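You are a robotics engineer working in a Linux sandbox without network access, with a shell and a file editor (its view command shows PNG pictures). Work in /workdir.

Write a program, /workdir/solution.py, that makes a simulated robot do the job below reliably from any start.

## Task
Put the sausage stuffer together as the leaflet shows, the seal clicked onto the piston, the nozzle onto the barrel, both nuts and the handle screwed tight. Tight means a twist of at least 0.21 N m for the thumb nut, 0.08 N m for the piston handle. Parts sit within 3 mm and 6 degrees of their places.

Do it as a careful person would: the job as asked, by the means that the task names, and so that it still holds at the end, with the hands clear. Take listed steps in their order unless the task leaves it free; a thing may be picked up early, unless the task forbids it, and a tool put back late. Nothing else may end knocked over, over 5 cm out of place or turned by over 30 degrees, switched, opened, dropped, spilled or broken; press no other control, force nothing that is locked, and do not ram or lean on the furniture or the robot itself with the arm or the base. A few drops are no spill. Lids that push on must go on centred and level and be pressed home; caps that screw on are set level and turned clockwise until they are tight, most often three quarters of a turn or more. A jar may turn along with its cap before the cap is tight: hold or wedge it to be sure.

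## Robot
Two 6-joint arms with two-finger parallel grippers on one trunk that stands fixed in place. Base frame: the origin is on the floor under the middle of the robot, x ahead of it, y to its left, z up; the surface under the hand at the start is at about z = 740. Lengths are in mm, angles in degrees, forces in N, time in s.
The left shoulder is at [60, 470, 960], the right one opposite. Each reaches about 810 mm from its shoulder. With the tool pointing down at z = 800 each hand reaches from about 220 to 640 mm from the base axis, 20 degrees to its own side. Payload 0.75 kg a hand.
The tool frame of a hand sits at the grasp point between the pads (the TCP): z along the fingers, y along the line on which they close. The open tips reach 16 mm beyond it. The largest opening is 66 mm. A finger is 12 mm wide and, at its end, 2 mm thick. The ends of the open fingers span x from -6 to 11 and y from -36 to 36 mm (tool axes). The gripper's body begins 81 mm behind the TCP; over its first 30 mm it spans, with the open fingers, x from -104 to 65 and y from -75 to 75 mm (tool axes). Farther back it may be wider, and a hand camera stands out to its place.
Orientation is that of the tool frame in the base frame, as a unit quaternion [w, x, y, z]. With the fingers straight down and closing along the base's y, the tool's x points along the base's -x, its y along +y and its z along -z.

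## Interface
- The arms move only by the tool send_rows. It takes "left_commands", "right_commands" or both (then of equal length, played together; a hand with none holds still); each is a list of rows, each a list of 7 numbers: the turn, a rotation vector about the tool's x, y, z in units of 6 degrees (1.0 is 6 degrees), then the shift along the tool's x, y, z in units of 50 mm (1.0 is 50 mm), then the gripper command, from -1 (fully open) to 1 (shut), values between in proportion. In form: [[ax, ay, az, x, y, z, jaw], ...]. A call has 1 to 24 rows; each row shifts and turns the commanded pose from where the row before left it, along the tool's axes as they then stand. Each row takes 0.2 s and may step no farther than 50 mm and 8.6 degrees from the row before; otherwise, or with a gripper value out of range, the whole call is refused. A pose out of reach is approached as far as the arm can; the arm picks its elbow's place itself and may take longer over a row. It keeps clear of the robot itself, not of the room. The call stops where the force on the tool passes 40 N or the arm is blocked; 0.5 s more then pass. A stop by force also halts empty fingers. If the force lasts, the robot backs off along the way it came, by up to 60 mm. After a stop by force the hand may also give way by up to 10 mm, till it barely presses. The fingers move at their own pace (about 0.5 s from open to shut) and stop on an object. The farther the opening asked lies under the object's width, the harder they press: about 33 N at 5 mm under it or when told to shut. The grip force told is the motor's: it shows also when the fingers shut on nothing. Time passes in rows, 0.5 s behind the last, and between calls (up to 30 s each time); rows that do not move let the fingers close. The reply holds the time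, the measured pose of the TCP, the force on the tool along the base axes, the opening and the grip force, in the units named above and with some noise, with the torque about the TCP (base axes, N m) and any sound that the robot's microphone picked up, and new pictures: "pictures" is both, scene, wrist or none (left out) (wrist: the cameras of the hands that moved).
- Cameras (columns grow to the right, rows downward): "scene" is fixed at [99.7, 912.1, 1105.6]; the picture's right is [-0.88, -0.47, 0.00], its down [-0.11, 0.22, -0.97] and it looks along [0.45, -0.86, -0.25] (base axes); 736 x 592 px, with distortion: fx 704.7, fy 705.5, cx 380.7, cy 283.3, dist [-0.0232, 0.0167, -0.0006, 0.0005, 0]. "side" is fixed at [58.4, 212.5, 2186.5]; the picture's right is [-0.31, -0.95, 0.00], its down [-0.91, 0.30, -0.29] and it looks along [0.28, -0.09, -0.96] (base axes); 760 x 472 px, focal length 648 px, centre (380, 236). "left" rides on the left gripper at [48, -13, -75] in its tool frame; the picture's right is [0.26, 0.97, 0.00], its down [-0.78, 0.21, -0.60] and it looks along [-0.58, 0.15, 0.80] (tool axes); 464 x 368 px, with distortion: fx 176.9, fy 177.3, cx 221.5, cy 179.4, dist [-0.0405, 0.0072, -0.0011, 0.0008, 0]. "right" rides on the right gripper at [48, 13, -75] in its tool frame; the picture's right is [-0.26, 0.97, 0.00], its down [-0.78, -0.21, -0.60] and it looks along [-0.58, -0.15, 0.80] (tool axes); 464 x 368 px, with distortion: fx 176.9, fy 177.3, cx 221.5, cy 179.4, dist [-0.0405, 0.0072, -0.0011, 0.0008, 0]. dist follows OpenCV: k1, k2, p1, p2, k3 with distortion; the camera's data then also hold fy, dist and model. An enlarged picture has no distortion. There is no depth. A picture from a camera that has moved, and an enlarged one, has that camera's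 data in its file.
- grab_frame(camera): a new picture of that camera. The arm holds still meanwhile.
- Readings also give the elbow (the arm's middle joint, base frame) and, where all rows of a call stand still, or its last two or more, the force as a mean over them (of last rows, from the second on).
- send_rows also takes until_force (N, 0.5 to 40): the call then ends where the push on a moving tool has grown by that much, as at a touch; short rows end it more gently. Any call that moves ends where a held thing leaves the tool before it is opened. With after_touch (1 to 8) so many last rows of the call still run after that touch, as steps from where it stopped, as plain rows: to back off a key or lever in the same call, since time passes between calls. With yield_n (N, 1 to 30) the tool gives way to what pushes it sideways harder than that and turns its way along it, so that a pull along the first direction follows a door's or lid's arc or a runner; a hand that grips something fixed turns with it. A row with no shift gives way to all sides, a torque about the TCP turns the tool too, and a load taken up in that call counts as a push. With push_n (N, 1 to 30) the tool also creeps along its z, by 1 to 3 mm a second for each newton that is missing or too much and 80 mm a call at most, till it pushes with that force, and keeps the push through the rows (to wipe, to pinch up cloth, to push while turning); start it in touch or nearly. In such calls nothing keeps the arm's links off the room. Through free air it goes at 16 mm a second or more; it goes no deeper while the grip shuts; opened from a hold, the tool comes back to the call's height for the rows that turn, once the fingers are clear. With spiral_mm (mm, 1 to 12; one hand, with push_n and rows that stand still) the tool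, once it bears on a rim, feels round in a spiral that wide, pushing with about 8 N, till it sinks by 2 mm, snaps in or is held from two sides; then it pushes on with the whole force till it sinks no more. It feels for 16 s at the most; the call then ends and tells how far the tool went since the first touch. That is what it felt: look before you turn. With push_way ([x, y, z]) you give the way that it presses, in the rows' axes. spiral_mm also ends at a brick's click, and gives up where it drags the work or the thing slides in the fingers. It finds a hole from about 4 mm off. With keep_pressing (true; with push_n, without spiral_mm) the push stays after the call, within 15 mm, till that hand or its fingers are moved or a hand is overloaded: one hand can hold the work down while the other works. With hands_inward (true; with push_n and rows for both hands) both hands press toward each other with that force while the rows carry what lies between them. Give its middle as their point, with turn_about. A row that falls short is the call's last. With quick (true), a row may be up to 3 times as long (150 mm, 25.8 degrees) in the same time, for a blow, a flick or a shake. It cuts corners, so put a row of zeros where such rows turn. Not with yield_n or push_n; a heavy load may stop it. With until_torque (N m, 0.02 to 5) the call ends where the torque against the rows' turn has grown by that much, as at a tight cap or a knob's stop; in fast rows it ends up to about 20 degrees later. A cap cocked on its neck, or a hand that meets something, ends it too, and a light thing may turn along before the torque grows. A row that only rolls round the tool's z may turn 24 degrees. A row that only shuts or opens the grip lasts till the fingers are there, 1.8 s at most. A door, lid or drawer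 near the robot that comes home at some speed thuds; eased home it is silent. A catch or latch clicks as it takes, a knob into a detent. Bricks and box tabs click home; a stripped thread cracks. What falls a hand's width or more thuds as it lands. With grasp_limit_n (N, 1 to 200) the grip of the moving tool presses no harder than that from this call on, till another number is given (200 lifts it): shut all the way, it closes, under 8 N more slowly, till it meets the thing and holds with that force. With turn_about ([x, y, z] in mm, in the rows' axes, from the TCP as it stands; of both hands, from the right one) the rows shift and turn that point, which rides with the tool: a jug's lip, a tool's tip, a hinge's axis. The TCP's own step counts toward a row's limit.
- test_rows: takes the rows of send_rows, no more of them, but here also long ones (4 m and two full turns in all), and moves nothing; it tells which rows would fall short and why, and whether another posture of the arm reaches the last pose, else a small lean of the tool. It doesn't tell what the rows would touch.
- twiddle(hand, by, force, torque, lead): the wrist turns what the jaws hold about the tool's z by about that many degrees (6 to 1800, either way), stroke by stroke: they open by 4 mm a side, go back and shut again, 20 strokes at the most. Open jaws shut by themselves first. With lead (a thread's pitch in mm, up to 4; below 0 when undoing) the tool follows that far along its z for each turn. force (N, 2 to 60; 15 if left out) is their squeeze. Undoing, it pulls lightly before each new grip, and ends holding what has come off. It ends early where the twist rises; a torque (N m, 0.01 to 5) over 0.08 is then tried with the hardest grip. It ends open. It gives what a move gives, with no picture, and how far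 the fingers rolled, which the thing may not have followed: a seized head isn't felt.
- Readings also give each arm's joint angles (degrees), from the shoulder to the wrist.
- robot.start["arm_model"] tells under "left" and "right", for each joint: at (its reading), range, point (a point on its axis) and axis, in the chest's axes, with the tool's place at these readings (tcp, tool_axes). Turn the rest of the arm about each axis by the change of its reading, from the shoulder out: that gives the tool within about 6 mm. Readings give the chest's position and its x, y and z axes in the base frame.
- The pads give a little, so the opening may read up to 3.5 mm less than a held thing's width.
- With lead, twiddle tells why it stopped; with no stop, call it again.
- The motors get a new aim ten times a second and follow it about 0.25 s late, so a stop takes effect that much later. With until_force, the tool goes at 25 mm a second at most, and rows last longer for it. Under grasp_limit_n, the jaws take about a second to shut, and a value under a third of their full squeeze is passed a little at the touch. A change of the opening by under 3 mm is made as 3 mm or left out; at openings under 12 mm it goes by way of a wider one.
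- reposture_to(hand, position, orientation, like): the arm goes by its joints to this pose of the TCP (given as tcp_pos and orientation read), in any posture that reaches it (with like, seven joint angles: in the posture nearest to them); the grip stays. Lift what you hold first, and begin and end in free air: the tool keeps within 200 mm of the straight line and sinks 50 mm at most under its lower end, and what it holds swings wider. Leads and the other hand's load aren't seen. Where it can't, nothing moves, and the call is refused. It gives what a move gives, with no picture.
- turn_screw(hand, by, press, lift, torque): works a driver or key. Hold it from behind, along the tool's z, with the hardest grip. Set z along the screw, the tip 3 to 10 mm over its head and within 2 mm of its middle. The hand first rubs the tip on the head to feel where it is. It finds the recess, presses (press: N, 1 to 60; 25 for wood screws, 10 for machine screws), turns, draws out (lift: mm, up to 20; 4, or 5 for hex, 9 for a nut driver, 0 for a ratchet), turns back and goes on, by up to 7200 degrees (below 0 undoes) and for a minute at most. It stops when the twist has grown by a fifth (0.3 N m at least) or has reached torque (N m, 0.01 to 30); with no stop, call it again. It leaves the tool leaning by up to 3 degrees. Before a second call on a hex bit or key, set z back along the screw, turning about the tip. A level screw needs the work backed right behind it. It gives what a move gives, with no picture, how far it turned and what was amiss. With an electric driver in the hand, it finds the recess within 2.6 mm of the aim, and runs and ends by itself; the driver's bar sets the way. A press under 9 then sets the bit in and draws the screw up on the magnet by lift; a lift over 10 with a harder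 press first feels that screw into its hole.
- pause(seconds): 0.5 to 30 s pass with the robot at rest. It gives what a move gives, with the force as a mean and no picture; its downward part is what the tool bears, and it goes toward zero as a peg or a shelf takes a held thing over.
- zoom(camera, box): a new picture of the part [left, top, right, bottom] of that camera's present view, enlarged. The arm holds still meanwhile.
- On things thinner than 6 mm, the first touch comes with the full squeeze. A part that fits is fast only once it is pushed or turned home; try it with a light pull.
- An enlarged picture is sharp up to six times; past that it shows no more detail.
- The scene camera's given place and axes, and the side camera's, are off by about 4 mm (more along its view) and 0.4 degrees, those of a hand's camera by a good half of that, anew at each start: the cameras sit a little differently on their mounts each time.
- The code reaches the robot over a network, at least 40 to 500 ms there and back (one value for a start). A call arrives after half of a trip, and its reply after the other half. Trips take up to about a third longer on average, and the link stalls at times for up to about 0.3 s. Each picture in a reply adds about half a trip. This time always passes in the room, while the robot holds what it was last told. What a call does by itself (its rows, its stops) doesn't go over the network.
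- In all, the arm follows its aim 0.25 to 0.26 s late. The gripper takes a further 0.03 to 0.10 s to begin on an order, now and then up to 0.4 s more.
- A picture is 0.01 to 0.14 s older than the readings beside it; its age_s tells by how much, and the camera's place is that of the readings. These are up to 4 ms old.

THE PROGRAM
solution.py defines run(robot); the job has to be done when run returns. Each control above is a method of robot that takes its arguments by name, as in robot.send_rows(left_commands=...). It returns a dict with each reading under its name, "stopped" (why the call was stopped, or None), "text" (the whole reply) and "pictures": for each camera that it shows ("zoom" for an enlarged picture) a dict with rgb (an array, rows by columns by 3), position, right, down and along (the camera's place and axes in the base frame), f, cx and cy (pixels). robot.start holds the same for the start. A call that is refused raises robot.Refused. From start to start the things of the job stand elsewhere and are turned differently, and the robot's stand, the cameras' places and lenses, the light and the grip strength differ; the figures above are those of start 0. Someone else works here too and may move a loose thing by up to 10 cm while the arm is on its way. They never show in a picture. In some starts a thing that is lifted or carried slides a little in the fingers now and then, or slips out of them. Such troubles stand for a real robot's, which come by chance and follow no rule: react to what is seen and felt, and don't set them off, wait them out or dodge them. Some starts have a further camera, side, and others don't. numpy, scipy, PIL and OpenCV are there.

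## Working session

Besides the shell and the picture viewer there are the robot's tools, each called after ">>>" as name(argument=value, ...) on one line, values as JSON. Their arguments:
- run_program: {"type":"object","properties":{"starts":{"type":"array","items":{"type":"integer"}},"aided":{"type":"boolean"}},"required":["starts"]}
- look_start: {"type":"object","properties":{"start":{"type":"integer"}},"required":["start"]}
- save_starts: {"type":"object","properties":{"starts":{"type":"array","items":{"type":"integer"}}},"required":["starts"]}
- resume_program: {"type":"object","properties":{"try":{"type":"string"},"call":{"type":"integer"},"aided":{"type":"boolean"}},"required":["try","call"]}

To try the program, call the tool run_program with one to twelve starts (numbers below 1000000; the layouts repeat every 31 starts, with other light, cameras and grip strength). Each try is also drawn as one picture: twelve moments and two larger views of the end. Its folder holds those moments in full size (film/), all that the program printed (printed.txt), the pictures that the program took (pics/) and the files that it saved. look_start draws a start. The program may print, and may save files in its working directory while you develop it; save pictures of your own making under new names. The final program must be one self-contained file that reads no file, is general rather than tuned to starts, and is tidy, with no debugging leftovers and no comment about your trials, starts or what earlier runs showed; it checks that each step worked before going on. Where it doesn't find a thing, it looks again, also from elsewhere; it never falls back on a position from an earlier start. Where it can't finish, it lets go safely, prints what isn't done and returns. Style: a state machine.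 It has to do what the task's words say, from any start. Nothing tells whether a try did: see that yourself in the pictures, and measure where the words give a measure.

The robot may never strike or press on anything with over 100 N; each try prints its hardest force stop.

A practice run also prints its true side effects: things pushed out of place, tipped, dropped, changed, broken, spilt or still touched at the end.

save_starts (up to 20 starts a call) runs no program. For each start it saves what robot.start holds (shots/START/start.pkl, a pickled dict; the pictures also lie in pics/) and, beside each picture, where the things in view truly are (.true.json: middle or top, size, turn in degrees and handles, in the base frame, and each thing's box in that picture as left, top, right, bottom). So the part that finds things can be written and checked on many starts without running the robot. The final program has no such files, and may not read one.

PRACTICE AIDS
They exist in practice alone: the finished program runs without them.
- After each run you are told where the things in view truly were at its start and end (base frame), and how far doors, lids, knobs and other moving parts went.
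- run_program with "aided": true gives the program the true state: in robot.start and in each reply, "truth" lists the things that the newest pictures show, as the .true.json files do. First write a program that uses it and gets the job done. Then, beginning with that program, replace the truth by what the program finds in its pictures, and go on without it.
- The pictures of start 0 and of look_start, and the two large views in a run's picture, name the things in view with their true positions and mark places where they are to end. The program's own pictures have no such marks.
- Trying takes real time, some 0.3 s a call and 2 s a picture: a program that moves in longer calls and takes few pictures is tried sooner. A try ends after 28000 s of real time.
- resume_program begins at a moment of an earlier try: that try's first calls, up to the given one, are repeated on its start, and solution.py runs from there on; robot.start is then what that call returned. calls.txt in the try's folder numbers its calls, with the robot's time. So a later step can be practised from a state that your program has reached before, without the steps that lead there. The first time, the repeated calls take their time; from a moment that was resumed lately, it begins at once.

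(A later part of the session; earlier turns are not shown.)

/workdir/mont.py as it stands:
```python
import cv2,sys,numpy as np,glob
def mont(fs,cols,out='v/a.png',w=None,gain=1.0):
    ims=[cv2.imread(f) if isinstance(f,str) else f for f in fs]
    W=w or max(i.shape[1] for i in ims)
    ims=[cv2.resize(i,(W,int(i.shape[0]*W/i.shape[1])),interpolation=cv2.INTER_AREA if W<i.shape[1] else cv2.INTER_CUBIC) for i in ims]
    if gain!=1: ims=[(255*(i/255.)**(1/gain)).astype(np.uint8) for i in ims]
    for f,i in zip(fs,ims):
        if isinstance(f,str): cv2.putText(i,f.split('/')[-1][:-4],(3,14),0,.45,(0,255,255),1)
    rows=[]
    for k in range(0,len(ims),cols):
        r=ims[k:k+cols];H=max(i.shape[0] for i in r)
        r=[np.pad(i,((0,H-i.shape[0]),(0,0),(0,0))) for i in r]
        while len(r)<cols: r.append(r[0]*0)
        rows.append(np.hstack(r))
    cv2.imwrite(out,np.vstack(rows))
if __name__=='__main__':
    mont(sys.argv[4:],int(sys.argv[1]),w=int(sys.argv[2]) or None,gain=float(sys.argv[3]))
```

```bash
cd /workdir; cat src/see.py src/harness.py; cat m.sh; cat t18.py | head -40
```

```text
from parts import *

# ------------------------------------------------------------ edge fitting

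RANDOM = np.random.default_rng(0)
EDGE_NOISE = 0.05


def camera_frame(data):
    axes = np.array([data["right"], data["down"], data["along"]], float).T
    return frame(data["position"], Rotation.from_matrix(axes).as_matrix())


def smooth(image, sigma):
    return cv2.GaussianBlur(image, (0, 0), sigma)


class Lens:
    """A camera without distortion."""

    def __init__(self, f, centre, size):
        self.f, self.centre, self.size = float(f), np.array(centre, float), np.array(size)

    def pixel(self, points):
        return self.centre + self.f * points[..., :2] / np.maximum(points[..., 2:], 1e-3)

    def ray(self, pixels):
        xy = (np.asarray(pixels, float) - self.centre) / self.f
        return np.concatenate([xy, np.ones_like(xy[..., :1])], -1)


class Picture(Lens):
    """An enlarged (and so undistorted) picture."""

    def __init__(self, data):
        self.rgb = np.asarray(data["rgb"])[:, :, :3]
        super().__init__(data["f"], (data["cx"], data["cy"]), self.rgb.shape[1::-1])
        self.stated = camera_frame(data)
        self.tones = smooth(np.sqrt(self.rgb.astype(np.float32) + 8), 0.7)
        self.fields = {}

    def sample(self, uv):
        uv = uv.astype(np.float32)
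        return cv2.remap(self.tones, uv[..., 0], uv[..., 1], cv2.INTER_LINEAR, borderMode=cv2.BORDER_REPLICATE)

    def without(self, screens):
        """A copy with no edges where the given meshes are."""
        mask = np.zeros(self.tones.shape[:2], np.uint8)
        for mesh, T in screens:
            corners = apply(T, mesh.triangles)
            for triangle in np.clip(self.pixel(corners[(corners[..., 2] > 8).all(1)]), -9000, 9000):
                cv2.fillConvexPoly(mask, triangle.round().astype(np.int32), 1)
        other = copy.copy(self)
        other.fields = {0: self.field(0) * (cv2.dilate(mask, np.ones((5, 5), np.uint8)) == 0)}
        return other

    def field(self, level):
        """Three complex edge maps, blurred by 2**level: any edge (at twice its angle), redness, lightness."""
        if level not in self.fields:
            if level == 0:
                tones = smooth(self.tones, 0.7)
                g = (cv2.Sobel(tones, cv2.CV_32F, 1, 0) + 1j * cv2.Sobel(tones, cv2.CV_32F, 0, 1)) / 8
                red, light = g[..., 0] - g[..., 1], g.mean(2)
                maps = [(g ** 2).mean(2) / (1.3 * smooth((abs(g) ** 2).mean(2), 1.3) + 0.06 ** 2),
                        red / np.sqrt(1.3 * smooth(abs(red) ** 2, 1.3) + 0.25 ** 2),
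                        light / np.sqrt(1.3 * smooth(abs(light) ** 2, 1.3) + 0.25 ** 2)]
            else:
                sigma = 1.2 * math.sqrt(3) * 2 ** (level - 1)
                maps = [2 * (smooth(m.real, sigma) + 1j * smooth(m.imag, sigma)) for m in self.field(level - 1)]
            maps = np.array(maps, np.complex64)
            maps[:, [0, -1]] = maps[:, :, [0, -1]] = 0
            self.fields[level] = maps
        return self.fields[level]


class Outline:
    """The visible edge points of a group of meshes at the pose T before the camera, `beyond` or more off its axis."""

    def __init__(self, picture, group, T, screens=(), spacing=4.0, margin=-3, beyond=0):
        self.picture = picture
        found = []
        for mesh, local in group:
            points, tangents, outward, colours, contour = mesh.outline(inv(T @ local)[:3, 3], spacing / picture.f)
            R = local[:3, :3].T
            found.append((apply(local, points), tangents @ R, outward @ R, colours, contour))
        points, tangents, outward, colours, contour = (np.concatenate(c) for c in zip(*found))
        lifted = apply(T, points + 0.5 * outward)
        uv = picture.pixel(lifted)
        keep = (lifted[:, 2] > 15) & (uv > -margin).all(1) & (uv < picture.size - 1 + margin).all(1)
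        for mesh, at in [(m, T @ local) for m, local in group] + list(screens):
            back = inv(at)
            keep[keep] = ~mesh.hides(back[:3, 3], apply(back, lifted[keep]))
        keep &= np.linalg.norm(points[:, :2], axis=1) >= beyond
        self.points, self.tangents, self.outward = points[keep], tangents[keep], outward[keep]
        self.colours, self.contour = colours[keep], contour[keep]

    def __len__(self):
        return len(self.points)

    def project(self, T):
        """Pixels, outward normals, and the shift along them for a twist of the group."""
        X = apply(T, self.points)
        f, uv = self.picture.f, self.picture.pixel(X)
        xy, depth = X[:, :2] / X[:, 2:], X[:, 2:]
        along, out = (v[:, :2] - xy * v[:, 2:] for v in (self.tangents @ T[:3, :3].T, self.outward @ T[:3, :3].T))
        normals = unit(along[:, ::-1] * [1, -1] + 1e-12)
        normals *= np.where(np.einsum("ij,ij->i", normals, out) < 0, -1, 1)[:, None]
        g = (np.c_[normals, -np.einsum("ij,ij->i", normals, xy)] * f / depth) @ T[:3, :3]
        return uv, normals, np.c_[g, np.radians(cross(self.points, g))]

    def scores(self, T, poses, level):
        """How well the picture's edges agree with the outline at each of many poses near T."""
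        normals = self.project(T)[1] @ [1, 1j]
        signed = np.flatnonzero(self.contour & (self.colours != STEEL))
        index = np.r_[np.arange(len(self)), signed]
        layer = np.r_[np.zeros(len(self), int), np.where(self.colours[signed] == RED, 1, 2)]
        weight = np.r_[normals ** 2, np.where(self.colours[signed] == BLACK, 1, -1) * normals[signed]]
        X = poses[:, :3].astype(np.float32) @ np.r_[self.points[index].T, [np.ones(len(index))]].astype(np.float32)
        scale = np.float32(self.picture.f) / np.maximum(X[:, 2], 10)
        (width, height), centre = self.picture.size, (self.picture.centre + 0.5).astype(np.float32)
        u = np.clip(X[:, 0] * scale + centre[0], 0, width - 1).astype(np.int32)
        v = np.clip(X[:, 1] * scale + centre[1], 0, height - 1).astype(np.int32)
        seen = self.picture.field(level).ravel()[(layer * height + v) * width + u]
        return (seen @ weight.conj().astype(np.complex64)).real / max(len(index), 1)

    def match(self, T, sigma):
        """For each point the offset of the likeliest edge of the right kind, its weight, and the Jacobian."""
        uv, normals, J = self.project(T)
        reach = np.ceil(2.5 * sigma + 1)
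        offsets = np.arange(-reach - 0.5, reach + 0.6, 0.5)
        line = uv[:, None] + offsets[:, None] * normals[:, None]
        side = normals[:, None, ::-1] * [1.2, -1.2]
        tones = sum(self.picture.sample(line + k * side) for k in (-1, 0, 1)) / 3
        slope = tones[:, 2:] - tones[:, :-2]
        strength = np.sqrt((slope ** 2).mean(2))
        light, redness = slope.mean(2), slope[..., 0] - slope[..., 1]
        for colour, fits in ((RED, redness < 0), (BLACK, light > 0), (WHITE, light < 0)):
            mine = (self.contour & (self.colours == colour))[:, None]
            strength = np.where(mine & ~fits, 0.3 * strength, strength)
        offsets, mid, before, after = offsets[2:-2], strength[:, 1:-1], strength[:, :-2], strength[:, 2:]
        clear = np.clip(mid - EDGE_NOISE, 0, None)
        score = clear / (clear + 0.25) * np.exp(-0.5 * (offsets / (sigma + 0.5)) ** 2)
        k = np.argmax(score * ((mid >= before) & (mid > after)), 1)
        i = np.arange(len(k))
        m, b, a, c = mid[i, k], before[i, k], after[i, k], clear[i, k]
        offset = offsets[k] + 0.25 * np.clip((a - b) / np.maximum(2 * m - a - b, 1e-6), -1, 1)
        return offset, (c / (c + 0.12)) * ((m >= b) & (m > a)), J


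def twists(d):
    poses = np.tile(np.eye(4), (len(d), 1, 1))
    poses[:, :3, :3] = Rotation.from_rotvec(d[:, 3:], degrees=True).as_matrix()
    poses[:, :3, 3] = d[:, :3]
    return poses


def search(picture, group, T0, covariance, screens=()):
    """The pose within the given uncertainty at which the outline agrees best with the picture."""
    outline = Outline(picture, group, T0, screens, spacing=4.0)
    if len(outline) > 200:
        outline = Outline(picture, group, T0, screens, spacing=len(outline) / 45)
    if len(outline) < 12:
        return T0
    J = outline.project(T0)[2]
    prior, pixels = np.linalg.inv(covariance), J.T @ J / len(J)
    spread = math.sqrt(np.trace(pixels @ covariance))
    if spread < 0.8:
        return T0
    d = RANDOM.multivariate_normal(np.zeros(6), 1.7 * covariance, int(np.clip(300 * spread, 500, 4000)))
    top = int(np.clip(np.log2(spread / 2), 0, 3))
    for level in [*range(top, 0, -1), min(top, 1), 0, 0]:
        score = outline.scores(T0, T0 @ twists(d), level) - 0.004 * np.einsum("ij,jk,ik->i", d, prior, d)
        best = d[np.argsort(-score)[:30]]
        jitter = np.linalg.inv(pixels / (0.7 * 2 ** level) ** 2 + 4 * prior)
        d = np.r_[best, np.repeat(best, 16, 0) + RANDOM.multivariate_normal(np.zeros(6), jitter, 16 * len(best))]
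    return T0 @ twist(best[0])


class Fit:
    """The pose before the camera that fits a group of meshes to a picture's edges, given a prior."""

    def __init__(self, picture, group, T0, covariance, screens=()):
        prior, T = np.linalg.inv(covariance), search(picture, group, T0, covariance, screens)
        self.information, self.gradient = np.zeros((6, 6)), np.zeros(6)
        self.score, self.count, self.spread = 0.0, 0, 0.0
        for step, sigma in enumerate((1.5, 1.2, 1.0, 0.7, 0.5, 0.5)):
            if step % 3 == 0:
                outline = Outline(picture, group, T, screens)
            if len(outline) < 12:
                break
            offset, weight, J = outline.match(T, sigma)
            known, d = untwist(inv(T0) @ T), np.zeros(6)
            for _ in range(4):
                w = weight / (1 + ((offset - J @ d) / (1.2 * sigma)) ** 2) ** 2 / (2.5 * sigma) ** 2
                H, g = J.T @ (w[:, None] * J), J.T @ (w * offset)
                d = np.linalg.solve(H + prior, g - prior @ known)
            T = T @ twist(d)
            self.information, self.gradient = H, g - H @ d
        else:
            self.score, self.count = float(outline.scores(T, T[None], 0)[0]), len(outline)
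            self.spread = math.sqrt(np.trace(J.T @ J @ covariance) / len(J))
        self.pose = T
        known = untwist(inv(T0) @ T)
        self.surprise = math.sqrt(known @ prior @ known)

    @property
    def convincing(self):
        """The wider the search was (`spread`, in pixels), the better the edges have to agree."""
        return (self.count >= 20 and self.surprise < 6 and self.score > 0.4 + 0.01 * min(self.spread, 15)
                and self.score * math.sqrt(self.count) > 2 + 1.2 * math.log1p(self.spread))
from dev import *
import rig as R, os, builtins
from job import *
import job as J, traceback
os.makedirs('ov',exist_ok=True)
LOG=open('log.txt','a')
def say(*a): print(*a,file=LOG,flush=True)
STATE={'n':0,'calls':0,'wrench':[]}
def fmt(T): return '(%.1f %.1f %.1f | yaw %.1f tilt %.1f)'%(*T[:3,3],yaw_of(T),tilt_of(T))
def _read(self,picture,camera,names,slack=None,_o=R.Rig.read):
    W=self.world; fits=[]; of=World.fit
    def fit(w,p,c,n):
        T0=w.relative(n,c)[0]; f=of(w,p,c,n); fits.append((n,f,untwist(inv(T0)@f.pose),w.screens(c,n))); return f
    World.fit=fit
    try: seen=_o(self,picture,camera,names,slack)
    finally: World.fit=of
    tries=Counter(x[0] for x in fits)
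    fits=[max([x for x in fits if x[0]==n],key=lambda x:(seen.get(n) is x[1],x[1].score)) for n in tries]
    STATE['n']+=1
    say('  pic %d %s f=%.0f:'%(STATE['n'],camera,picture.f),'; '.join('%s%s %.2f n%d s%.1f w%.0f %s'%(n+'*'*(tries[n]>2),'' if n in seen else ' REJECT',f.score,f.count,f.surprise,f.spread,' '.join('%.1f'%x for x in d)) for n,f,d,_ in fits))
    from see import Outline
    im=(255*(picture.rgb[:,:,::-1]/255.)**.75).astype(np.uint8).copy()
    for n,f,_,scr in fits:
        o=Outline(picture,W.meshes(n),f.pose,scr,spacing=6)
        if len(o):
            for p in o.project(f.pose)[0]: cv2.circle(im,tuple(int(x) for x in p*16),12,(0,255,0) if n in seen else (255,0,255),-1,cv2.LINE_AA,4)
    cv2.imwrite('ov/%03d.jpg'%STATE['n'],im)
    return seen
R.Rig.read=_read
def _call(self,control,_o=R.Rig.call,**k):
    r=_o(self,control,**k); STATE['calls']+=1
    for t in r.get('truth',[]): STATE.setdefault('truth',{})[t['name']]=t
    extra=[l for l in r['text'].split('\n') if not l.startswith(('clock','left_','right_','left joints','right joints','chest','stops so far','picture','truth')) and l.strip()]
    if control!='zoom' and (r['stopped'] or extra): say('  call',STATE['calls'],control,r['stopped'],' / '.join(extra)[:400])
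    return r
R.Rig.call=_call
def _zoom(self,camera,box=None,_o=R.Rig.zoom):
    STATE['calls']+=1; return _o(self,camera,box)
R.Rig.zoom=_zoom
def seed(job,start):
    W=job.world; tr=truth(start)
    for n,ts in tr.items():
        if n not in NAME: continue
        k=NAME[n]; ts=sorted([t for t in ts if t['centre'][0]<560 or k!='tray'],key=lambda t:-t['centre'][1])
        for i,t in enumerate(ts):
            name=k if k not in('nut','tray') else (('left ','right ') if k=='tray' else ('first ','second '))[i if len(ts)>1 else int(t['centre'][1]<0)]+k
            T=true_pose(t)
            if k=='tray': T[2,3]=740
            W.put(name,T,(3,3,.3,.3,.3,3))
def save(job,tag):
    robot=job.robot; job.robot=None
    pickle.dump((job,STATE),open('state_%s.pkl'%tag,'wb')); job.robot=robot
    say('SAVED',tag,'at call',STATE['calls'])
def load(robot,path):
    job,st=pickle.load(open(path,'rb')); job.robot=robot; STATE.update(st); return job
def status(job,hand,tag=''):
    a=job.arms[hand]; say(tag,'tool',fmt(a.pose),'open %.1f'%a.opening,'F',np.round(a.force,1),'M',a.torque,'call',STATE['calls'])
def rel(job,name,other,tag=''):
    h=[h for h in SIDE if job.world.rides_on(name,h)]
    say(tag,name,'in',other,fmt(job.world.relative(name,other)[0]),'sd',np.round(job.world.doubt(name,other),1),'F',np.round(job.arms[h[0]].force,1) if h else '','call',STATE['calls'])
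def inhand(job,hand,name,grasp): say('in hand',untwist(job.world.relative(name,hand)[0]@grasp.pose),job.world.doubt(name,hand),'open',job.arms[hand].opening)


import find as F
def draw_fit(picture,W,camera,name,f,ok):
    STATE['n']+=1
    im=(255*(picture.rgb[:,:,::-1]/255.)**.75).astype(np.uint8).copy()
    o=Outline(picture,W.meshes(name),f.pose,W.screens(camera+' camera',name),spacing=6)
    if len(o):
        for p in o.project(f.pose)[0]: cv2.circle(im,tuple(int(x) for x in p*16),12,(0,255,0) if ok else (255,0,255),-1,cv2.LINE_AA,4)
    cv2.imwrite('ov/%03d.jpg'%STATE['n'],im)
def _try(self,picture,camera,name,rest,T,step,slack,_o=F.Finder.try_pose):
    f=_o(self,picture,camera,name,rest,T,step,slack)
    draw_fit(picture,self.world,camera,name,f,f.score>SURE)
    say('  pic %d try %s %s tilt%.0f %s f=%.0f score %.2f n%d s%.1f'%(STATE['n'],camera,name,tilt_of(rest.pose),'level' if slack[2]<1 else 'lean',picture.f,f.score,f.count,f.surprise),fmt(self.world.pose(camera+' camera')@f.pose))
    return f
F.Finder.try_pose=_try
def _sweep(world,picture,camera,name,area,rests,_o=F.sweep):
    t=time.time(); found,step=_o(world,picture,camera,name,area,rests)
    out=[]
    for s,r,T in found:
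        if len(out)<3 and all(gap(T,U)[0]>40 for _,U in out): out.append((s,T))
    STATE['n']+=1; im=(255*(picture.rgb[:,:,::-1]/255.)**.75).astype(np.uint8).copy()
    im[abs(picture.field(0)[0])==0]//=2
    for (s,T),c in zip(out,((0,255,0),(0,255,255),(0,0,255))):
        T=inv(world.pose(camera+' camera'))@T; o=Outline(picture,world.meshes(name),T,spacing=4)
        if len(o):
            for p in o.project(T)[0]: cv2.circle(im,tuple(int(x) for x in p*16),10,c,-1,cv2.LINE_AA,4)
    cv2.imwrite('ov/%03d.jpg'%STATE['n'],im)
    say('  pic %d sweep %s %s f=%.0f step %.1f %.1fs:'%(STATE['n'],camera,name,picture.f,step,time.time()-t),'; '.join('%.2f (%.0f %.0f)'%(s,*T[:2,3]) for s,T in out))
    return found,step
F.sweep=_sweep
def compare(job,s):
    L=pickle.load(open('/workdir/layouts.pkl','rb'))[s%31] if isinstance(s,int) else s
    W=job.world; out=[]
    for name in ['base',*TRAYS,*LOOSE_PARTS]:
        if name not in W.parts: out.append(name+' MISSING'); continue
        k=kind_of(name); T=W.pose(name); ts=[true_pose(t) for n,v in L.items() if NAME.get(n)==k for t in v]
        U=min(ts,key=lambda U:gap(U,T)[0]); per=RESTS[k][0].period; dy=(yaw_of(T)-yaw_of(U)+per/2)%per-per/2
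        out.append('%s%s %s y%.0f t%.0f'%('BAD ' if np.linalg.norm(T[:2,3]-U[:2,3])>14 else '',name,np.round(T[:3,3]-U[:3,3]).astype(int),dy,tilt_of(T)))
    say('COMPARE',' | '.join(out))
def which_layout(job):
    L=pickle.load(open('/workdir/layouts.pkl','rb')); p=job.robot.start['pictures']['scene']['position']
    return min(range(31),key=lambda k:gap(true_pose(L[k]['stuffer base'][0]),job.world.pose('base'))[0]+gap(true_pose(L[k]['stuffer base'][0]),job.world.pose('base'))[1])


def _facing(picture,group,T,screens,_o=F.facing):
    a=_o(picture,group,T,screens); say('  facing',a); return a
F.facing=_facing
def wrap_method(cls,name,before=None,after=None):
    o=getattr(cls,name)
    def w(self,*a,**k):
        if before: before(self,*a,**k)
        r=o(self,*a,**k)
        if after: after(self,r,*a,**k)
        return r
    w.__name__=name; setattr(cls,name,w)
def ins(s,tag): say(' ',tag,s.name,'h %.1f'%s.height,fmt(inv(s.seat)@s.world.relative(s.name,s.joint.target)[0]),'F',np.round(s.arm.force,1),'open %.1f'%s.arm.opening,'call',STATE['calls'])
wrap_method(Insertion,'push',after=lambda s,r,*a,**k: ins(s,'push%s'%(a,)))
wrap_method(Insertion,'line_up',after=lambda s,r,*a,**k: ins(s,'lined up sd%s'%np.round(s.world.doubt(s.name,s.joint.target),1)))
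wrap_method(Insertion,'start_thread',after=lambda s,r,*a,**k: ins(s,'started'))
wrap_method(Hands,'reach_for',before=lambda s,n,m: say(' REACH',n,m.hand,'cost %.1f'%m.cost,'lean %.0f'%(180-tilt_of(s.world.pose(n)@m.grasp.pose)),fmt(s.world.pose(n)),'to',fmt(m.way[-1]) if len(m.way) else '','call',STATE['calls']),after=lambda s,r,n,m: status(s,m.hand,'  gripped'))
wrap_method(Hands,'put_down',before=lambda s,h,T: say(' PUT',h,fmt(T)))
wrap_method(Hands,'drag',after=lambda s,r,d: say(' DRAGGED',fmt(s.world.pose('base')),'planned',fmt(d.move.way[-1])))
wrap_method(Job,'is_seated',after=lambda s,r,n: say(' SEATED',n,r,np.round(misfit(s.world,n),1),fmt(s.world.locals[n])))
wrap_method(Job,'see_seal',after=lambda s,r: say(' SEAL',fmt(s.world.locals['seal'])))
wrap_method(Screwing,'regrip',after=lambda s,r,*a: say('  regrip h %.1f wound %.0f open %.1f'%(s.height,s.wound,s.arm.opening),fmt(s.world.locals[s.name]),'off',np.round(s.arm.pose[:3,3]-s.world.pose(s.name)[:3,3],1),'call',STATE['calls']))
wrap_method(Arm,'roll',after=lambda s,r,a,*x,**k: a>0 and say('   roll %.0f'%a,r,'q5 %.0f'%s.q[5],'M %.2f'%s.torque[2],'F',np.round(s.force,1),'open %.1f'%s.opening))
wrap_method(Job,'shun',before=lambda s,t: say(' SHUN',t,[(h,fmt(T)) for h,T in t.dead_ends],' > '.join(f.name for f in traceback.extract_tb(t.__traceback__) if f.name!='w'),'call',STATE['calls']))
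def _trouble(s,state,t):
    say('TROUBLE',state,repr(t),'call',STATE['calls'])
    if not isinstance(t,Trouble): say(traceback.format_exc())
    else: say('   at',' > '.join(f.name for f in traceback.extract_tb(t.__traceback__) if f.name!='w'))
wrap_method(Job,'after_trouble',before=_trouble)
def _played(s,r,aims,**k):
    if 'mean force' in s.rig.reply['text'] and not s.rig.reply['stopped']: STATE['wrench'].append((s.hand,s.q,s.lag-s.sag,s.force,s.torque))
    if 'out of reach' in s.rig.reply['text']: say('   SHORT q',np.round(s.q),'aims',[np.round(inverses(s.hand,a)) for a in aims[::max(1,len(aims)//8)]])
wrap_method(Arm,'play',after=_played)
T0=time.time()
def drive(job,state='SURVEY',stop=(),most=99):
    """Run with a saved state before each step; stop before the given states."""
    plain=job.states
    def hook(k):
        def go():
            job.states=plain; save(job,'%d'%STATE['calls']); job.states=hooked
            say('STATE',k,'clock %.0f real %.0f'%(job.reply['clock'],time.time()-T0))
            if k in stop or sum(job.troubles.values())>most: return 'END'
            return plain[k]()
        return go
    hooked={k:hook(k) for k in plain}; job.states=hooked
    job.run(state); say('END done',sorted(job.done),'clock %.0f real %.0f'%(job.reply['clock'],time.time()-T0))
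#!/bin/bash
# m.sh rundir cols width pic...
d=$1; c=$2; w=$3; shift 3; fs=""
for n in "$@"; do fs="$fs $(printf "%s/ov/%03d.jpg" $d $n)"; done
python3 /workdir/mont.py $c $w 1 $fs
import sys; sys.path.insert(0,'/workdir/src')
import os; os.makedirs('/tmp/off',exist_ok=True); os.chdir('/tmp/off')
from harness import *
def why(room,q,opening,load=()):
    T=room.world.tool(room.hand,q); f=FINGER_POINTS+[0,opening/2,0]; j=chain(room.hand,q)[1]
    out=[]
    sets=[('fing',apply(T,np.r_[f,f*[1,-1,1]]),0),('body',apply(T,BODY_POINTS[room.hand]),2),('arm',np.r_[np.linspace(j[2],j[3],9),np.linspace(j[3],apply(T,(0,0,-150)),3)],40)]+[(n,apply(T@l,PART_POINTS[kind_of(n)]),0) for n,l in load]
    for n,p,m in sets:
        d=room.distances(p).min(1)-m+1000*np.isin(room.names,[a for a,_ in load]); out.append('%s:%s %.0f'%(n,room.names[d.argmin()],d.min()))
    return ' '.join(out)
def show(job,hand,goal,opening=None):
    W=job.world; a=job.arms[hand]; room=Room(W,hand); q=W.solve(hand,goal,W.postures(hand,goal)); opening=max(opening or 0,a.opening)
    print(hand,fmt(a.pose),np.round(a.q),why(room,a.q,opening,a.load)); print(' ->',fmt(goal),np.round(q),why(room,q,opening,a.load))
    for r in (40,90,150):
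        for q0 in (a.q,q):
            h=lifted(hand,q0,r); print('  lift',r,None if h is None else (np.round(h),np.round([room.clearance(x,opening,a.load) for x in between(hand,q0,h)])))
    print('route',route(room,a.q,q,opening,a.load) is not None)
def ld(p): return pickle.load(open('/workdir/runs/'+p+'.pkl','rb'))[0]
home=lambda hand: tool_frame((310, 420 * SIDE[hand], 1070), 180 - 12 * SIDE[hand])
if __name__=='__main__':
    j=ld('038_start2/state_68'); m=Planner(j.world).direct('barrel'); show(j,'left',j.world.pose('barrel')@m.grasp.pose@shift(z=-110),26)
    j=ld('038_start2/state_158'); m=Planner(j.world).direct('seal'); show(j,'right',j.world.pose('seal')@m.grasp.pose@shift(z=-110),26);show(j,'right',j.world.pose('seal')@m.grasp.pose@shift(z=-45),26)
    j=ld('038_start4/state_51'); show(j,'right',home('right'))
    j=ld('038_start4/state_232'); P=Planner(j.world); w=P.onward('left',P.ways_in('nozzle'),['base','barrel']); show(j,'left',w[0]@inv(j.world.locals['nozzle']))
```

```bash
cd /workdir; grep -n "call 6[3-9][0-9]\|STATE\|TROUBLE" runs/039_start8/log.txt | cut -c1-220 | tail -50; ls runs/039_start8/pics | awk -F_ '$1>=650 && $1<=680' | grep png; sed -n '650,675p' runs/039_start8/calls.txt | cut -c1-200
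```

```text
2:STATE SURVEY clock 0 real 0
170:TROUBLE SURVEY Trouble('not found: barrel') call 103
173:STATE RECOVER clock 161 real 269
175:STATE SURVEY clock 169 real 275
199:STATE BASE clock 194 real 309
209:STATE BASE clock 222 real 347
219:STATE BASE clock 248 real 384
229:STATE BASE clock 286 real 435
231:STATE BARREL clock 286 real 436
253:STATE NOZZLE clock 335 real 517
285:TROUBLE NOZZLE Trouble('the nozzle does not click on') call 280
288:STATE RECOVER clock 406 real 646
297:STATE NOZZLE clock 431 real 697
323:STATE SEAL clock 492 real 806
352:STATE PISTON clock 575 real 945
374:STATE BRIDGE clock 625 real 1040
406:STATE NUT clock 714 real 1201
410:TROUBLE NUT Trouble('the first nut is not where it was') call 510
413:STATE RECOVER clock 729 real 1217
426:STATE NUT clock 753 real 1254
467:  regrip h 0.1 wound -75 open 26.9 (0.0 -75.2 164.1 | yaw -31.3 tilt 0.0) off [ 0.  -0.2 21.2] call 637
474:SAVED 646 at call 646
475:STATE NUT clock 921 real 1548
476: REACH second nut right cost 1.9 lean 0 (318.4 -326.3 744.0 | yaw 27.0 tilt 0.1) to (436.8 -120.7 904.0 | yaw 83.2 tilt 0.0) call 646
480:  gripped tool (317.7 -326.2 763.8 | yaw -122.6 tilt 179.9) open 27.7 F [1.7 1.  0.1] M [-0.05 -0.01  0.17] call 659
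489:  lined up sd[0.3 0.3 0.3 0.3 0.4 0.3] second nut h 11.1 (-0.5 -0.1 11.1 | yaw -0.3 tilt 0.4) F [ 3.4  3.3 -0.5] open 27.7 call 680
490:  push(6, 3) second nut h 7.4 (-0.0 -0.1 7.4 | yaw -0.1 tilt 0.1) F [-1.8 -2.8  4.4] open 27.7 call 681
491:  started second nut h 6.5 (-0.1 -0.1 6.5 | yaw 87.3 tilt 0.7) F [2.4 2.4 1.5] open 27.7 call 684
493:  regrip h 6.3 wound -161 open 27.4 (-0.1 75.1 170.3 | yaw 27.0 tilt 0.5) off [ 0.6  0.6 23.7] call 693
520:STATE HANDLE clock 1092 real 1879
523:TROUBLE HANDLE Trouble('the handle is not where it was') call 770
526:STATE RECOVER clock 1097 real 1885
538:STATE HANDLE clock 1123 real 1917
541:TROUBLE HANDLE Trouble('the handle is not where it was') call 786
544:STATE RECOVER clock 1130 real 1924
548:STATE HANDLE clock 1150 real 1944
551:TROUBLE HANDLE Trouble('the handle is not where it was') call 796
554:STATE RECOVER clock 1154 real 1949
658_zoom.png
670_zoom.png
678_zoom.png
650 931.6 s zoom
651 933.8 s send_rows
652 933.9 s zoom
653 935.4 s send_rows
654 935.5 s zoom
655 937.3 s send_rows
656 938.3 s send_rows
657 939.3 s send_rows
658 941.7 s send_rows
659 942.5 s send_rows
660 944.3 s send_rows
661 944.4 s zoom
662 950.0 s send_rows
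663 951.4 s send_rows
664 951.5 s zoom
665 951.8 s zoom
666 953.5 s send_rows
667 953.6 s zoom
668 954.7 s send_rows
669 954.9 s zoom
670 955.2 s zoom
671 956.4 s send_rows
672 956.5 s zoom
673 956.9 s zoom
674 958.2 s send_rows
675 959.2 s send_rows
```

```bash
cd /workdir; grep -n "pic 31[5-9]\|pic 32[0-6]" runs/039_start8/log.txt | cut -c1-220; ./m.sh runs/039_start8 3 464 318 319 320 321 322 323
```

```text
462:  pic 315 left f=329: base 0.97 n101 s0.3 w1 0.2 0.2 0.2 0.0 -0.0 0.0; first nut 0.89 n127 s0.6 w3 -0.4 0.1 -0.2 0.1 -0.1 -0.3
466:  pic 316 left f=337: base 0.89 n119 s0.9 w2 -0.0 -0.8 0.6 -0.1 0.0 -0.0; first nut 0.94 n125 s0.4 w3 0.1 -0.2 0.0 -0.0 0.0 -0.7
473:  pic 317 left f=470: base 0.80 n133 s0.5 w2 -0.2 -0.3 0.3 -0.0 0.0 -0.0; first nut 0.79 n124 s0.3 w3 0.1 0.1 -0.1 -0.2 0.0 0.6
477:  pic 318 right f=897: second nut 1.04 n166 s0.6 w4 -0.5 -0.1 0.3 -0.0 0.0 -0.0
478:  pic 319 right f=685: second nut 1.03 n185 s0.6 w3 0.3 0.0 0.2 -0.0 -0.0 -0.0
479:  pic 320 right f=914: second nut 1.06 n284 s0.7 w3 -0.0 -0.2 0.2 -0.0 -0.0 -0.0
481:  pic 321 right f=579: second nut 0.89 n190 s1.3 w9 0.9 -0.4 -0.2 -2.3 -1.0 -2.9
482:  pic 322 right f=584: second nut 0.84 n182 s3.5 w27 -0.2 -1.4 -1.7 -6.4 -3.5 3.8
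483:  pic 323 right f=385: base 0.69 n318 s0.8 w2 -0.3 0.6 1.0 0.1 0.1 -0.1
484:  pic 324 right f=588: second nut 0.91 n183 s0.3 w5 -0.1 -0.0 0.1 -0.1 0.0 0.0
485:  pic 325 right f=473: base 0.59 n209 s1.1 w2 0.1 0.4 1.4 0.0 0.0 0.0; second nut 0.81 n147 s0.2 w2 0.0 0.0 -0.1 0.1 -0.1 -0.0
486:  pic 326 scene f=4740: base 0.87 n67 s0.5 w1 0.5 -4.4 1.8 -0.0 0.0 -0.0; second nut 0.69 n46 s0.8 w2 -2.0 0.6 -0.8 0.0 0.0 0.0
```

View /workdir/v/a.png

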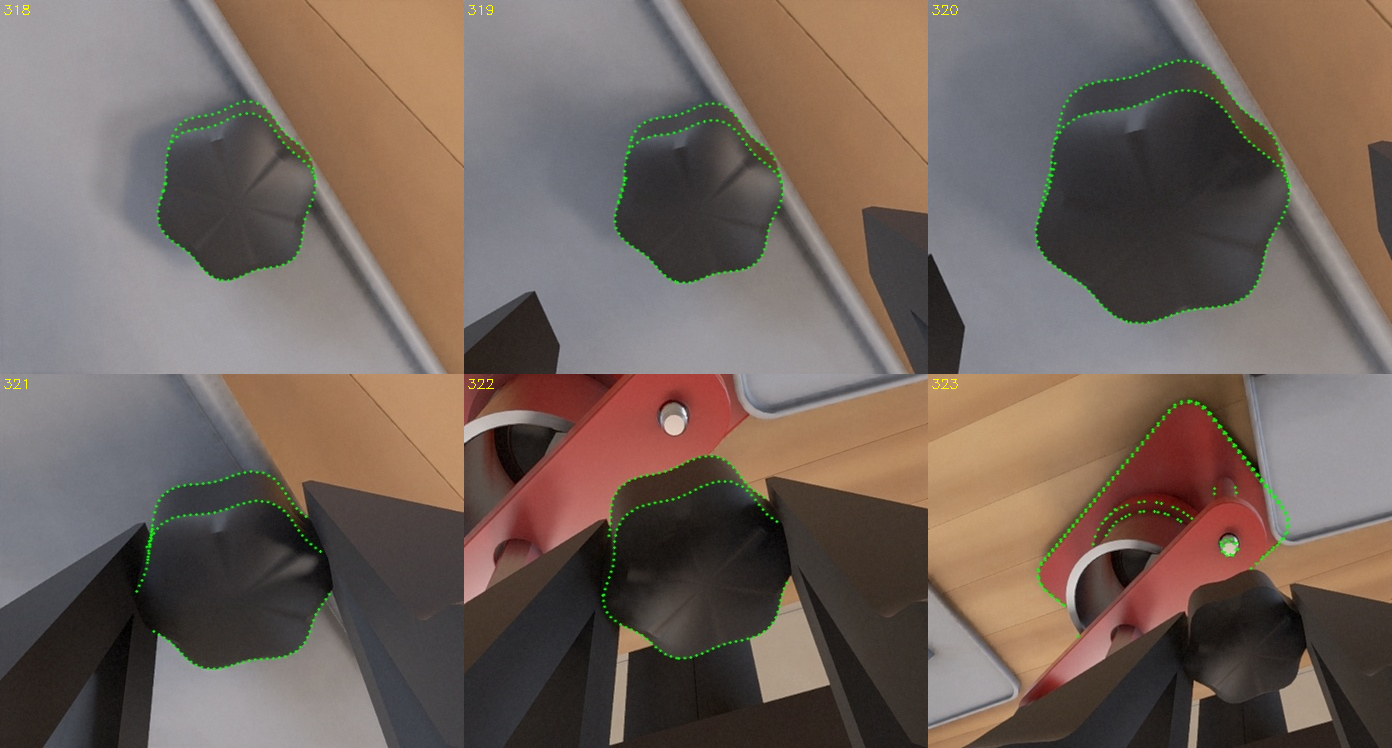

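```bash
cd /workdir; grep -n "pic 2[789][0-9]\|TROUBLE\|STATE" runs/039_start33/log.txt | cut -c1-200 | tail -60 | head -48; ./m.sh runs/039_start33 4 380 284 285 286 287 288 289 290 291
```

```text
2:STATE SURVEY clock 0 real 0
205:TROUBLE SURVEY Trouble('not found: barrel') call 111
208:STATE RECOVER clock 170 real 295
210:STATE SURVEY clock 177 real 300
241:STATE BASE clock 209 real 347
251:STATE BASE clock 240 real 389
261:STATE BASE clock 276 real 439
263:STATE BARREL clock 276 real 441
285:STATE NOZZLE clock 321 real 518
312:STATE SEAL clock 369 real 615
343:STATE PISTON clock 491 real 807
365:STATE BRIDGE clock 537 real 889
385:  pic 270 right f=185: bridge 1.07 n193 s0.6 w2 -0.1 0.3 -0.1 -0.1 0.2 -0.3
386:  pic 271 scene f=2523: base 0.88 n260 s0.6 w2 -0.8 -1.7 -0.7 0.0 0.0 -0.0; bridge 0.95 n229 s1.2 w3 -1.8 -4.1 -0.3 0.1 -0.1 0.2
387:  pic 272 left f=547: base 0.76 n305 s0.4 w1 0.1 -0.1 0.1 -0.0 -0.0 0.0; bridge 0.82 n169 s0.7 w1 -0.4 0.2 -0.4 0.0 0.1 0.0
388:  pic 273 right f=172: base 0.88 n42 s0.7 w1 0.3 0.2 -0.9 0.0 -0.1 0.0; bridge 1.06 n179 s0.8 w1 0.0 0.1 -0.4 -0.0 -0.0 -0.1
389:  pic 274 scene f=2523: base 0.84 n259 s0.6 w2 -0.9 -2.0 -0.8 -0.0 0.0 -0.0; bridge 0.92 n212 s1.1 w3 -2.2 -4.4 -1.1 0.0 -0.0 0.1
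390:  pic 275 left f=551: base 0.74 n301 s0.3 w1 0.0 -0.0 0.1 -0.0 -0.0 0.0; bridge 0.82 n166 s1.1 w1 -1.1 0.5 -0.9 0.1 0.0 0.1
393:  pic 276 right f=185: bridge 1.06 n178 s0.4 w2 -0.1 0.1 0.1 -0.2 0.2 -0.2
395:  pic 277 right f=185: bridge 1.00 n167 s0.4 w2 -0.1 -0.2 0.3 -0.3 0.3 -0.1
396:  pic 278 right f=323: base 0.72 n217 s0.5 w3 0.3 0.2 0.1 0.0 -0.1 -0.3; bridge 0.91 n273 s0.7 w5 -0.8 0.4 -0.9 0.1 -0.0 0.2
399:STATE NUT clock 600 real 1005
401:  pic 279 left f=887: first nut 1.03 n168 s0.2 w6 0.0 -0.0 0.1 -0.0 -0.0 -0.0
402:  pic 280 left f=651: first nut 1.00 n188 s0.5 w3 -0.1 0.2 -0.5 0.0 -0.0 -0.0
403:  pic 281 left f=884: first nut 0.94 n283 s0.5 w3 0.0 0.0 -0.2 -0.0 -0.0 0.0
405:  pic 282 left f=547: first nut 0.96 n172 s0.6 w9 -0.8 0.1 -0.1 -0.2 0.0 0.1
407:TROUBLE NUT Dropped('the first nut slipped out of the left hand') call 425
410:STATE RECOVER clock 630 real 1051
411:  pic 283 scene f=2211: base 0.73 n643 s1.4 w1 -1.0 -2.5 -1.1 0.0 -0.0 0.3
412:  pic 284 sweep right first nut f=341 step 3.2 0.4s: 0.73 (349 221); 0.42 (453 153); 0.32 (275 171)
413:  pic 285 try right first nut tilt90 level f=1060 score 0.40 n111 s0.6 (348.3 220.2 757.9 | yaw 111.5 tilt 90.1)
414:  pic 286 try right first nut tilt90 lean f=1060 score 0.43 n108 s1.0 (349.7 220.7 758.6 | yaw 61.1 tilt 95.7)
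415:  pic 287 try right first nut tilt0 level f=1060 score 0.33 n107 s0.8 (340.1 217.5 744.1 | yaw 28.9 tilt 0.0)
416:  pic 288 try right first nut tilt0 lean f=1060 score 0.35 n109 s0.9 (339.5 216.9 744.6 | yaw 26.2 tilt 2.1)
417:  pic 289 try right first nut tilt180 level f=1060 score 0.35 n131 s0.8 (340.1 220.9 763.8 | yaw 23.6 tilt 180.0)
418:  pic 290 try right first nut tilt180 lean f=1060 score 0.36 n130 s0.8 (339.7 220.7 764.4 | yaw 24.0 tilt 179.1)
419:  pic 291 try right first nut tilt90 level f=1058 score 0.17 n113 s1.1 (320.3 224.0 757.8 | yaw 60.0 tilt 90.0)
420:  pic 292 try right first nut tilt90 lean f=1058 score 0.19 n113 s1.1 (321.4 224.4 757.7 | yaw 13.1 tilt 91.8)
421:  pic 293 sweep right first nut f=399 step 2.8 0.8s: 0.76 (336 215); 0.60 (247 223); 0.45 (476 163)
422:  pic 294 try right first nut tilt0 level f=1062 score 0.33 n116 s0.6 (336.3 216.6 743.9 | yaw 25.0 tilt 0.0)
423:  pic 295 try right first nut tilt0 lean f=1062 score 0.40 n121 s0.8 (335.6 216.1 744.6 | yaw 28.1 tilt 3.2)
424:  pic 296 try right first nut tilt180 level f=1062 score 0.34 n136 s1.0 (335.8 215.8 763.7 | yaw 31.0 tilt 180.0)
425:  pic 297 try right first nut tilt180 lean f=1062 score 0.34 n123 s1.0 (334.7 216.7 764.3 | yaw 23.9 tilt 178.4)
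426:  pic 298 try right first nut tilt90 level f=1062 score 0.34 n116 s1.4 (339.0 227.4 758.1 | yaw 173.4 tilt 89.7)
427:  pic 299 try right first nut tilt90 lean f=1062 score 0.37 n116 s1.5 (338.4 228.0 757.5 | yaw 172.3 tilt 89.9)
513:TROUBLE RECOVER Trouble('not found: first nut') call 489
516:STATE RECOVER clock 725 real 1195
613:TROUBLE RECOVER Trouble('not found: first nut') call 551
```

View /workdir/v/a.png

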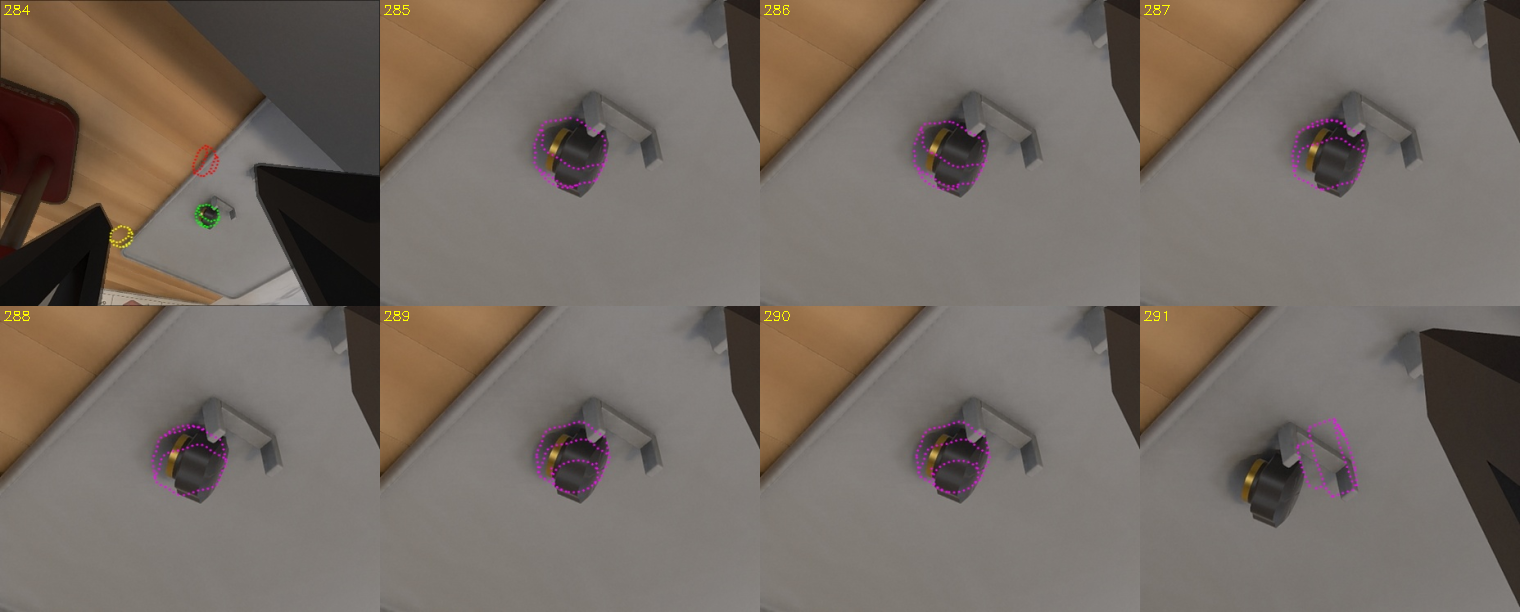

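```bash
cd /workdir; grep -h "Dropped\|slipped" runs/0*/log.txt | grep TROUBLE | cut -c1-150; echo; for s in 5 19 22 3 16; do echo == $s; grep "TROUBLE\|SHUN\|SHORT\|   at \|  call " runs/039_start$s/log.txt | grep -v "snap\|until\|torque" | cut -c1-330; done; ls runs/039_start33/pics | awk -F_ '$1>=425 && $1<=470' | grep png; cat t23.py
```

```text
TROUBLE NUT Dropped('the first nut slipped out of the left hand') call 425
TROUBLE NOZZLE Dropped('the nozzle slipped out of the left hand') call 202
TROUBLE NOZZLE Dropped('the nozzle slipped out of the left hand') call 123

== 5
TROUBLE SURVEY Trouble('not found: barrel') call 102
   at run > go > survey > search
  call 799 send_rows None left hand out of reach, approached as far as the arm can: row 5 (row 5: the arm would meet the robot's body; short by 5.0 mm and 0.0 degrees)
   SHORT q [107. -69. 136.  -9.  99.  87.] aims [array([ 71.,   8., 106., -31.,  40.,  46.]), array([ 72., -12., 114., -21.,  57.,  47.]), array([ 73., -35., 123., -12.,  75.,  50.]), array([ 74., -59., 132.,  -4.,  91.,  54.]), array([ 74., -58., 129.,  -2.,  94.,  56.]), array([ 75., -34., 117.,  -6.,  85.,  58.]), array([ 76.
  call 800 send_rows None left hand out of reach, approached as far as the arm can: row 3 (row 3: the arm would meet the robot's body; short by 15.0 mm and 0.0 degrees)
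   SHORT q [108. -68. 133.  -9. 101.  86.] aims [array([107., -69., 136.,  -8.,  98.,  85.]), array([107., -62., 120.,  -9., 107.,  83.]), array([103., -49., 112.,  -9., 103.,  81.]), array([ 98., -34., 107., -10.,  95.,  78.]), array([ 93., -19., 101., -11.,  88.,  74.]), array([ 88.,  -4.,  96., -12.,  80.,  70.]), array([ 84.
  call 801 send_rows None left hand out of reach, approached as far as the arm can: row 4 (row 4: the arm would meet the robot's body; short by 13.0 mm and 0.0 degrees)
   SHORT q [107. -65. 127.  -9. 104.  85.] aims [array([108., -68., 133.,  -9., 100.,  85.]), array([106., -61., 124.,  -9., 103.,  83.]), array([103., -49., 118.,  -9.,  98.,  81.]), array([ 99., -37., 113., -10.,  93.,  78.]), array([ 95., -25., 108., -10.,  87.,  75.]), array([ 91., -13., 103., -11.,  82.,  73.]), array([ 87.
TROUBLE CHECK NoWay('no clear way for the left arm') call 813
   at run > go > check > park > travel
 SHUN no clear way for the left arm [('left', '(310.0 420.0 1070.0 | yaw 168.0 tilt 180.0)')] run > go > check > park > travel call 813
== 19
 SHUN no clear way for the left arm [('left', '(310.0 420.0 1070.0 | yaw 168.0 tilt 180.0)')] bring > fetch > take > reach_for > park > travel call 164
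 SHUN no clear way for the left arm [('left', '(310.0 420.0 1070.0 | yaw 168.0 tilt 180.0)')] bring > fetch > take > reach_for > park > travel call 164
 SHUN no clear way for the left arm [('left', '(310.0 420.0 1070.0 | yaw 168.0 tilt 180.0)')] bring > fetch > take > reach_for > park > travel call 164
 SHUN no clear way for the left arm [('left', '(310.0 420.0 1070.0 | yaw 168.0 tilt 180.0)')] bring > fetch > take > reach_for > park > travel call 164
 SHUN no clear way for the left arm [('left', '(310.0 420.0 1070.0 | yaw 168.0 tilt 180.0)')] bring > fetch > take > reach_for > park > travel call 164
 SHUN no clear way for the left arm [('left', '(310.0 420.0 1070.0 | yaw 168.0 tilt 180.0)')] bring > fetch > take > reach_for > park > travel call 164
 SHUN no clear way for the left arm [('left', '(310.0 420.0 1070.0 | yaw 168.0 tilt 180.0)')] bring > fetch > take > reach_for > park > travel call 164
 SHUN no clear way for the left arm [('left', '(310.0 420.0 1070.0 | yaw 168.0 tilt 180.0)')] bring > fetch > take > reach_for > park > travel call 164
TROUBLE SEAL Trouble('the seal could not be fetched') call 164
   at run > go > fit_seal > bring
== 22
  call 123 send_rows stopped in row 10 (right hand): the arm was blocked; the commanded pose is now the measured one stopped in row 10 (right hand): the arm was blocked; the commanded pose is now the measured one
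 SHUN no clear way for the left arm [('left', '(310.0 420.0 1070.0 | yaw 168.0 tilt 180.0)')] bring > fetch > take > reach_for > park > travel call 313
 SHUN no clear way for the left arm [('left', '(310.0 420.0 1070.0 | yaw 168.0 tilt 180.0)')] bring > fetch > take > reach_for > park > travel call 313
 SHUN no clear way for the left arm [('left', '(310.0 420.0 1070.0 | yaw 168.0 tilt 180.0)')] bring > fetch > take > reach_for > park > travel call 313
 SHUN no clear way for the left arm [('left', '(310.0 420.0 1070.0 | yaw 168.0 tilt 180.0)')] bring > fetch > take > reach_for > park > travel call 313
 SHUN no clear way for the left arm [('left', '(310.0 420.0 1070.0 | yaw 168.0 tilt 180.0)')] bring > fetch > take > reach_for > park > travel call 313
 SHUN no clear way for the left arm [('left', '(310.0 420.0 1070.0 | yaw 168.0 tilt 180.0)')] bring > fetch > take > reach_for > park > travel call 313
 SHUN no clear way for the left arm [('left', '(310.0 420.0 1070.0 | yaw 168.0 tilt 180.0)')] bring > fetch > take > reach_for > park > travel call 313
 SHUN no clear way for the left arm [('left', '(310.0 420.0 1070.0 | yaw 168.0 tilt 180.0)')] bring > fetch > take > reach_for > park > travel call 313
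TROUBLE BRIDGE Trouble('the bridge could not be fetched') call 313
   at run > go > fit_bridge > bring
TROUBLE RECOVER NoWay('no clear way for the left arm') call 316
   at run > go > recover > clear_hands > park > travel
 SHUN no clear way for the left arm [('left', '(310.0 420.0 1070.0 | yaw 168.0 tilt 180.0)')] run > go > recover > clear_hands > park > travel call 316
== 3
TROUBLE SURVEY NoWay("the left arm can't reach") call 0
   at run > go > survey > glide > line > solve
 SHUN the left arm can't reach [('left', '(286.8 -24.0 1018.4 | yaw 179.7 tilt 178.6)')] run > go > survey > glide > line > solve call 0
 SHUN the left arm can't reach [('left', '(407.0 -103.9 909.0 | yaw 140.7 tilt 155.7)')] bring > carry_on > arrive > go > travel > solve call 95
== 16
  call 71 send_rows stopped in row 9 (right hand): the arm was blocked; the commanded pose is now the measured one stopped in row 9 (right hand): the arm was blocked; the commanded pose is now the measured one
 SHUN the left arm can't reach [('left', '(591.6 328.8 804.1 | yaw -168.7 tilt 134.8)')] bring > fetch > relay > put_down > go > travel > solve call 673
TROUBLE HANDLE NoWay("the left arm can't reach") call 689
   at run > go > fit_screw > start_thread > solve
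 SHUN the left arm can't reach [('left', '(400.4 133.3 970.2 | yaw -82.4 tilt 134.4)')] run > go > fit_screw > start_thread > solve call 689
425_zoom.png
426_zoom.png
430_zoom.png
431_zoom.png
433_zoom.png
436_zoom.png
438_zoom.png
439_zoom.png
441_zoom.png
443_zoom.png
444_zoom.png
447_zoom.png
449_zoom.png
454_zoom.png
460_zoom.png
462_zoom.png
464_zoom.png
exec(open('/workdir/t18.py').read().split("if __name__")[0])
for p in ('039_start5/state_813','039_start19/state_164','039_start22/state_313','039_start22/state_316'):
    print(p); j=ld(p); show(j,'left',home('left')); a=j.arms['right']; print('  right',fmt(a.pose),np.round(a.q))
```

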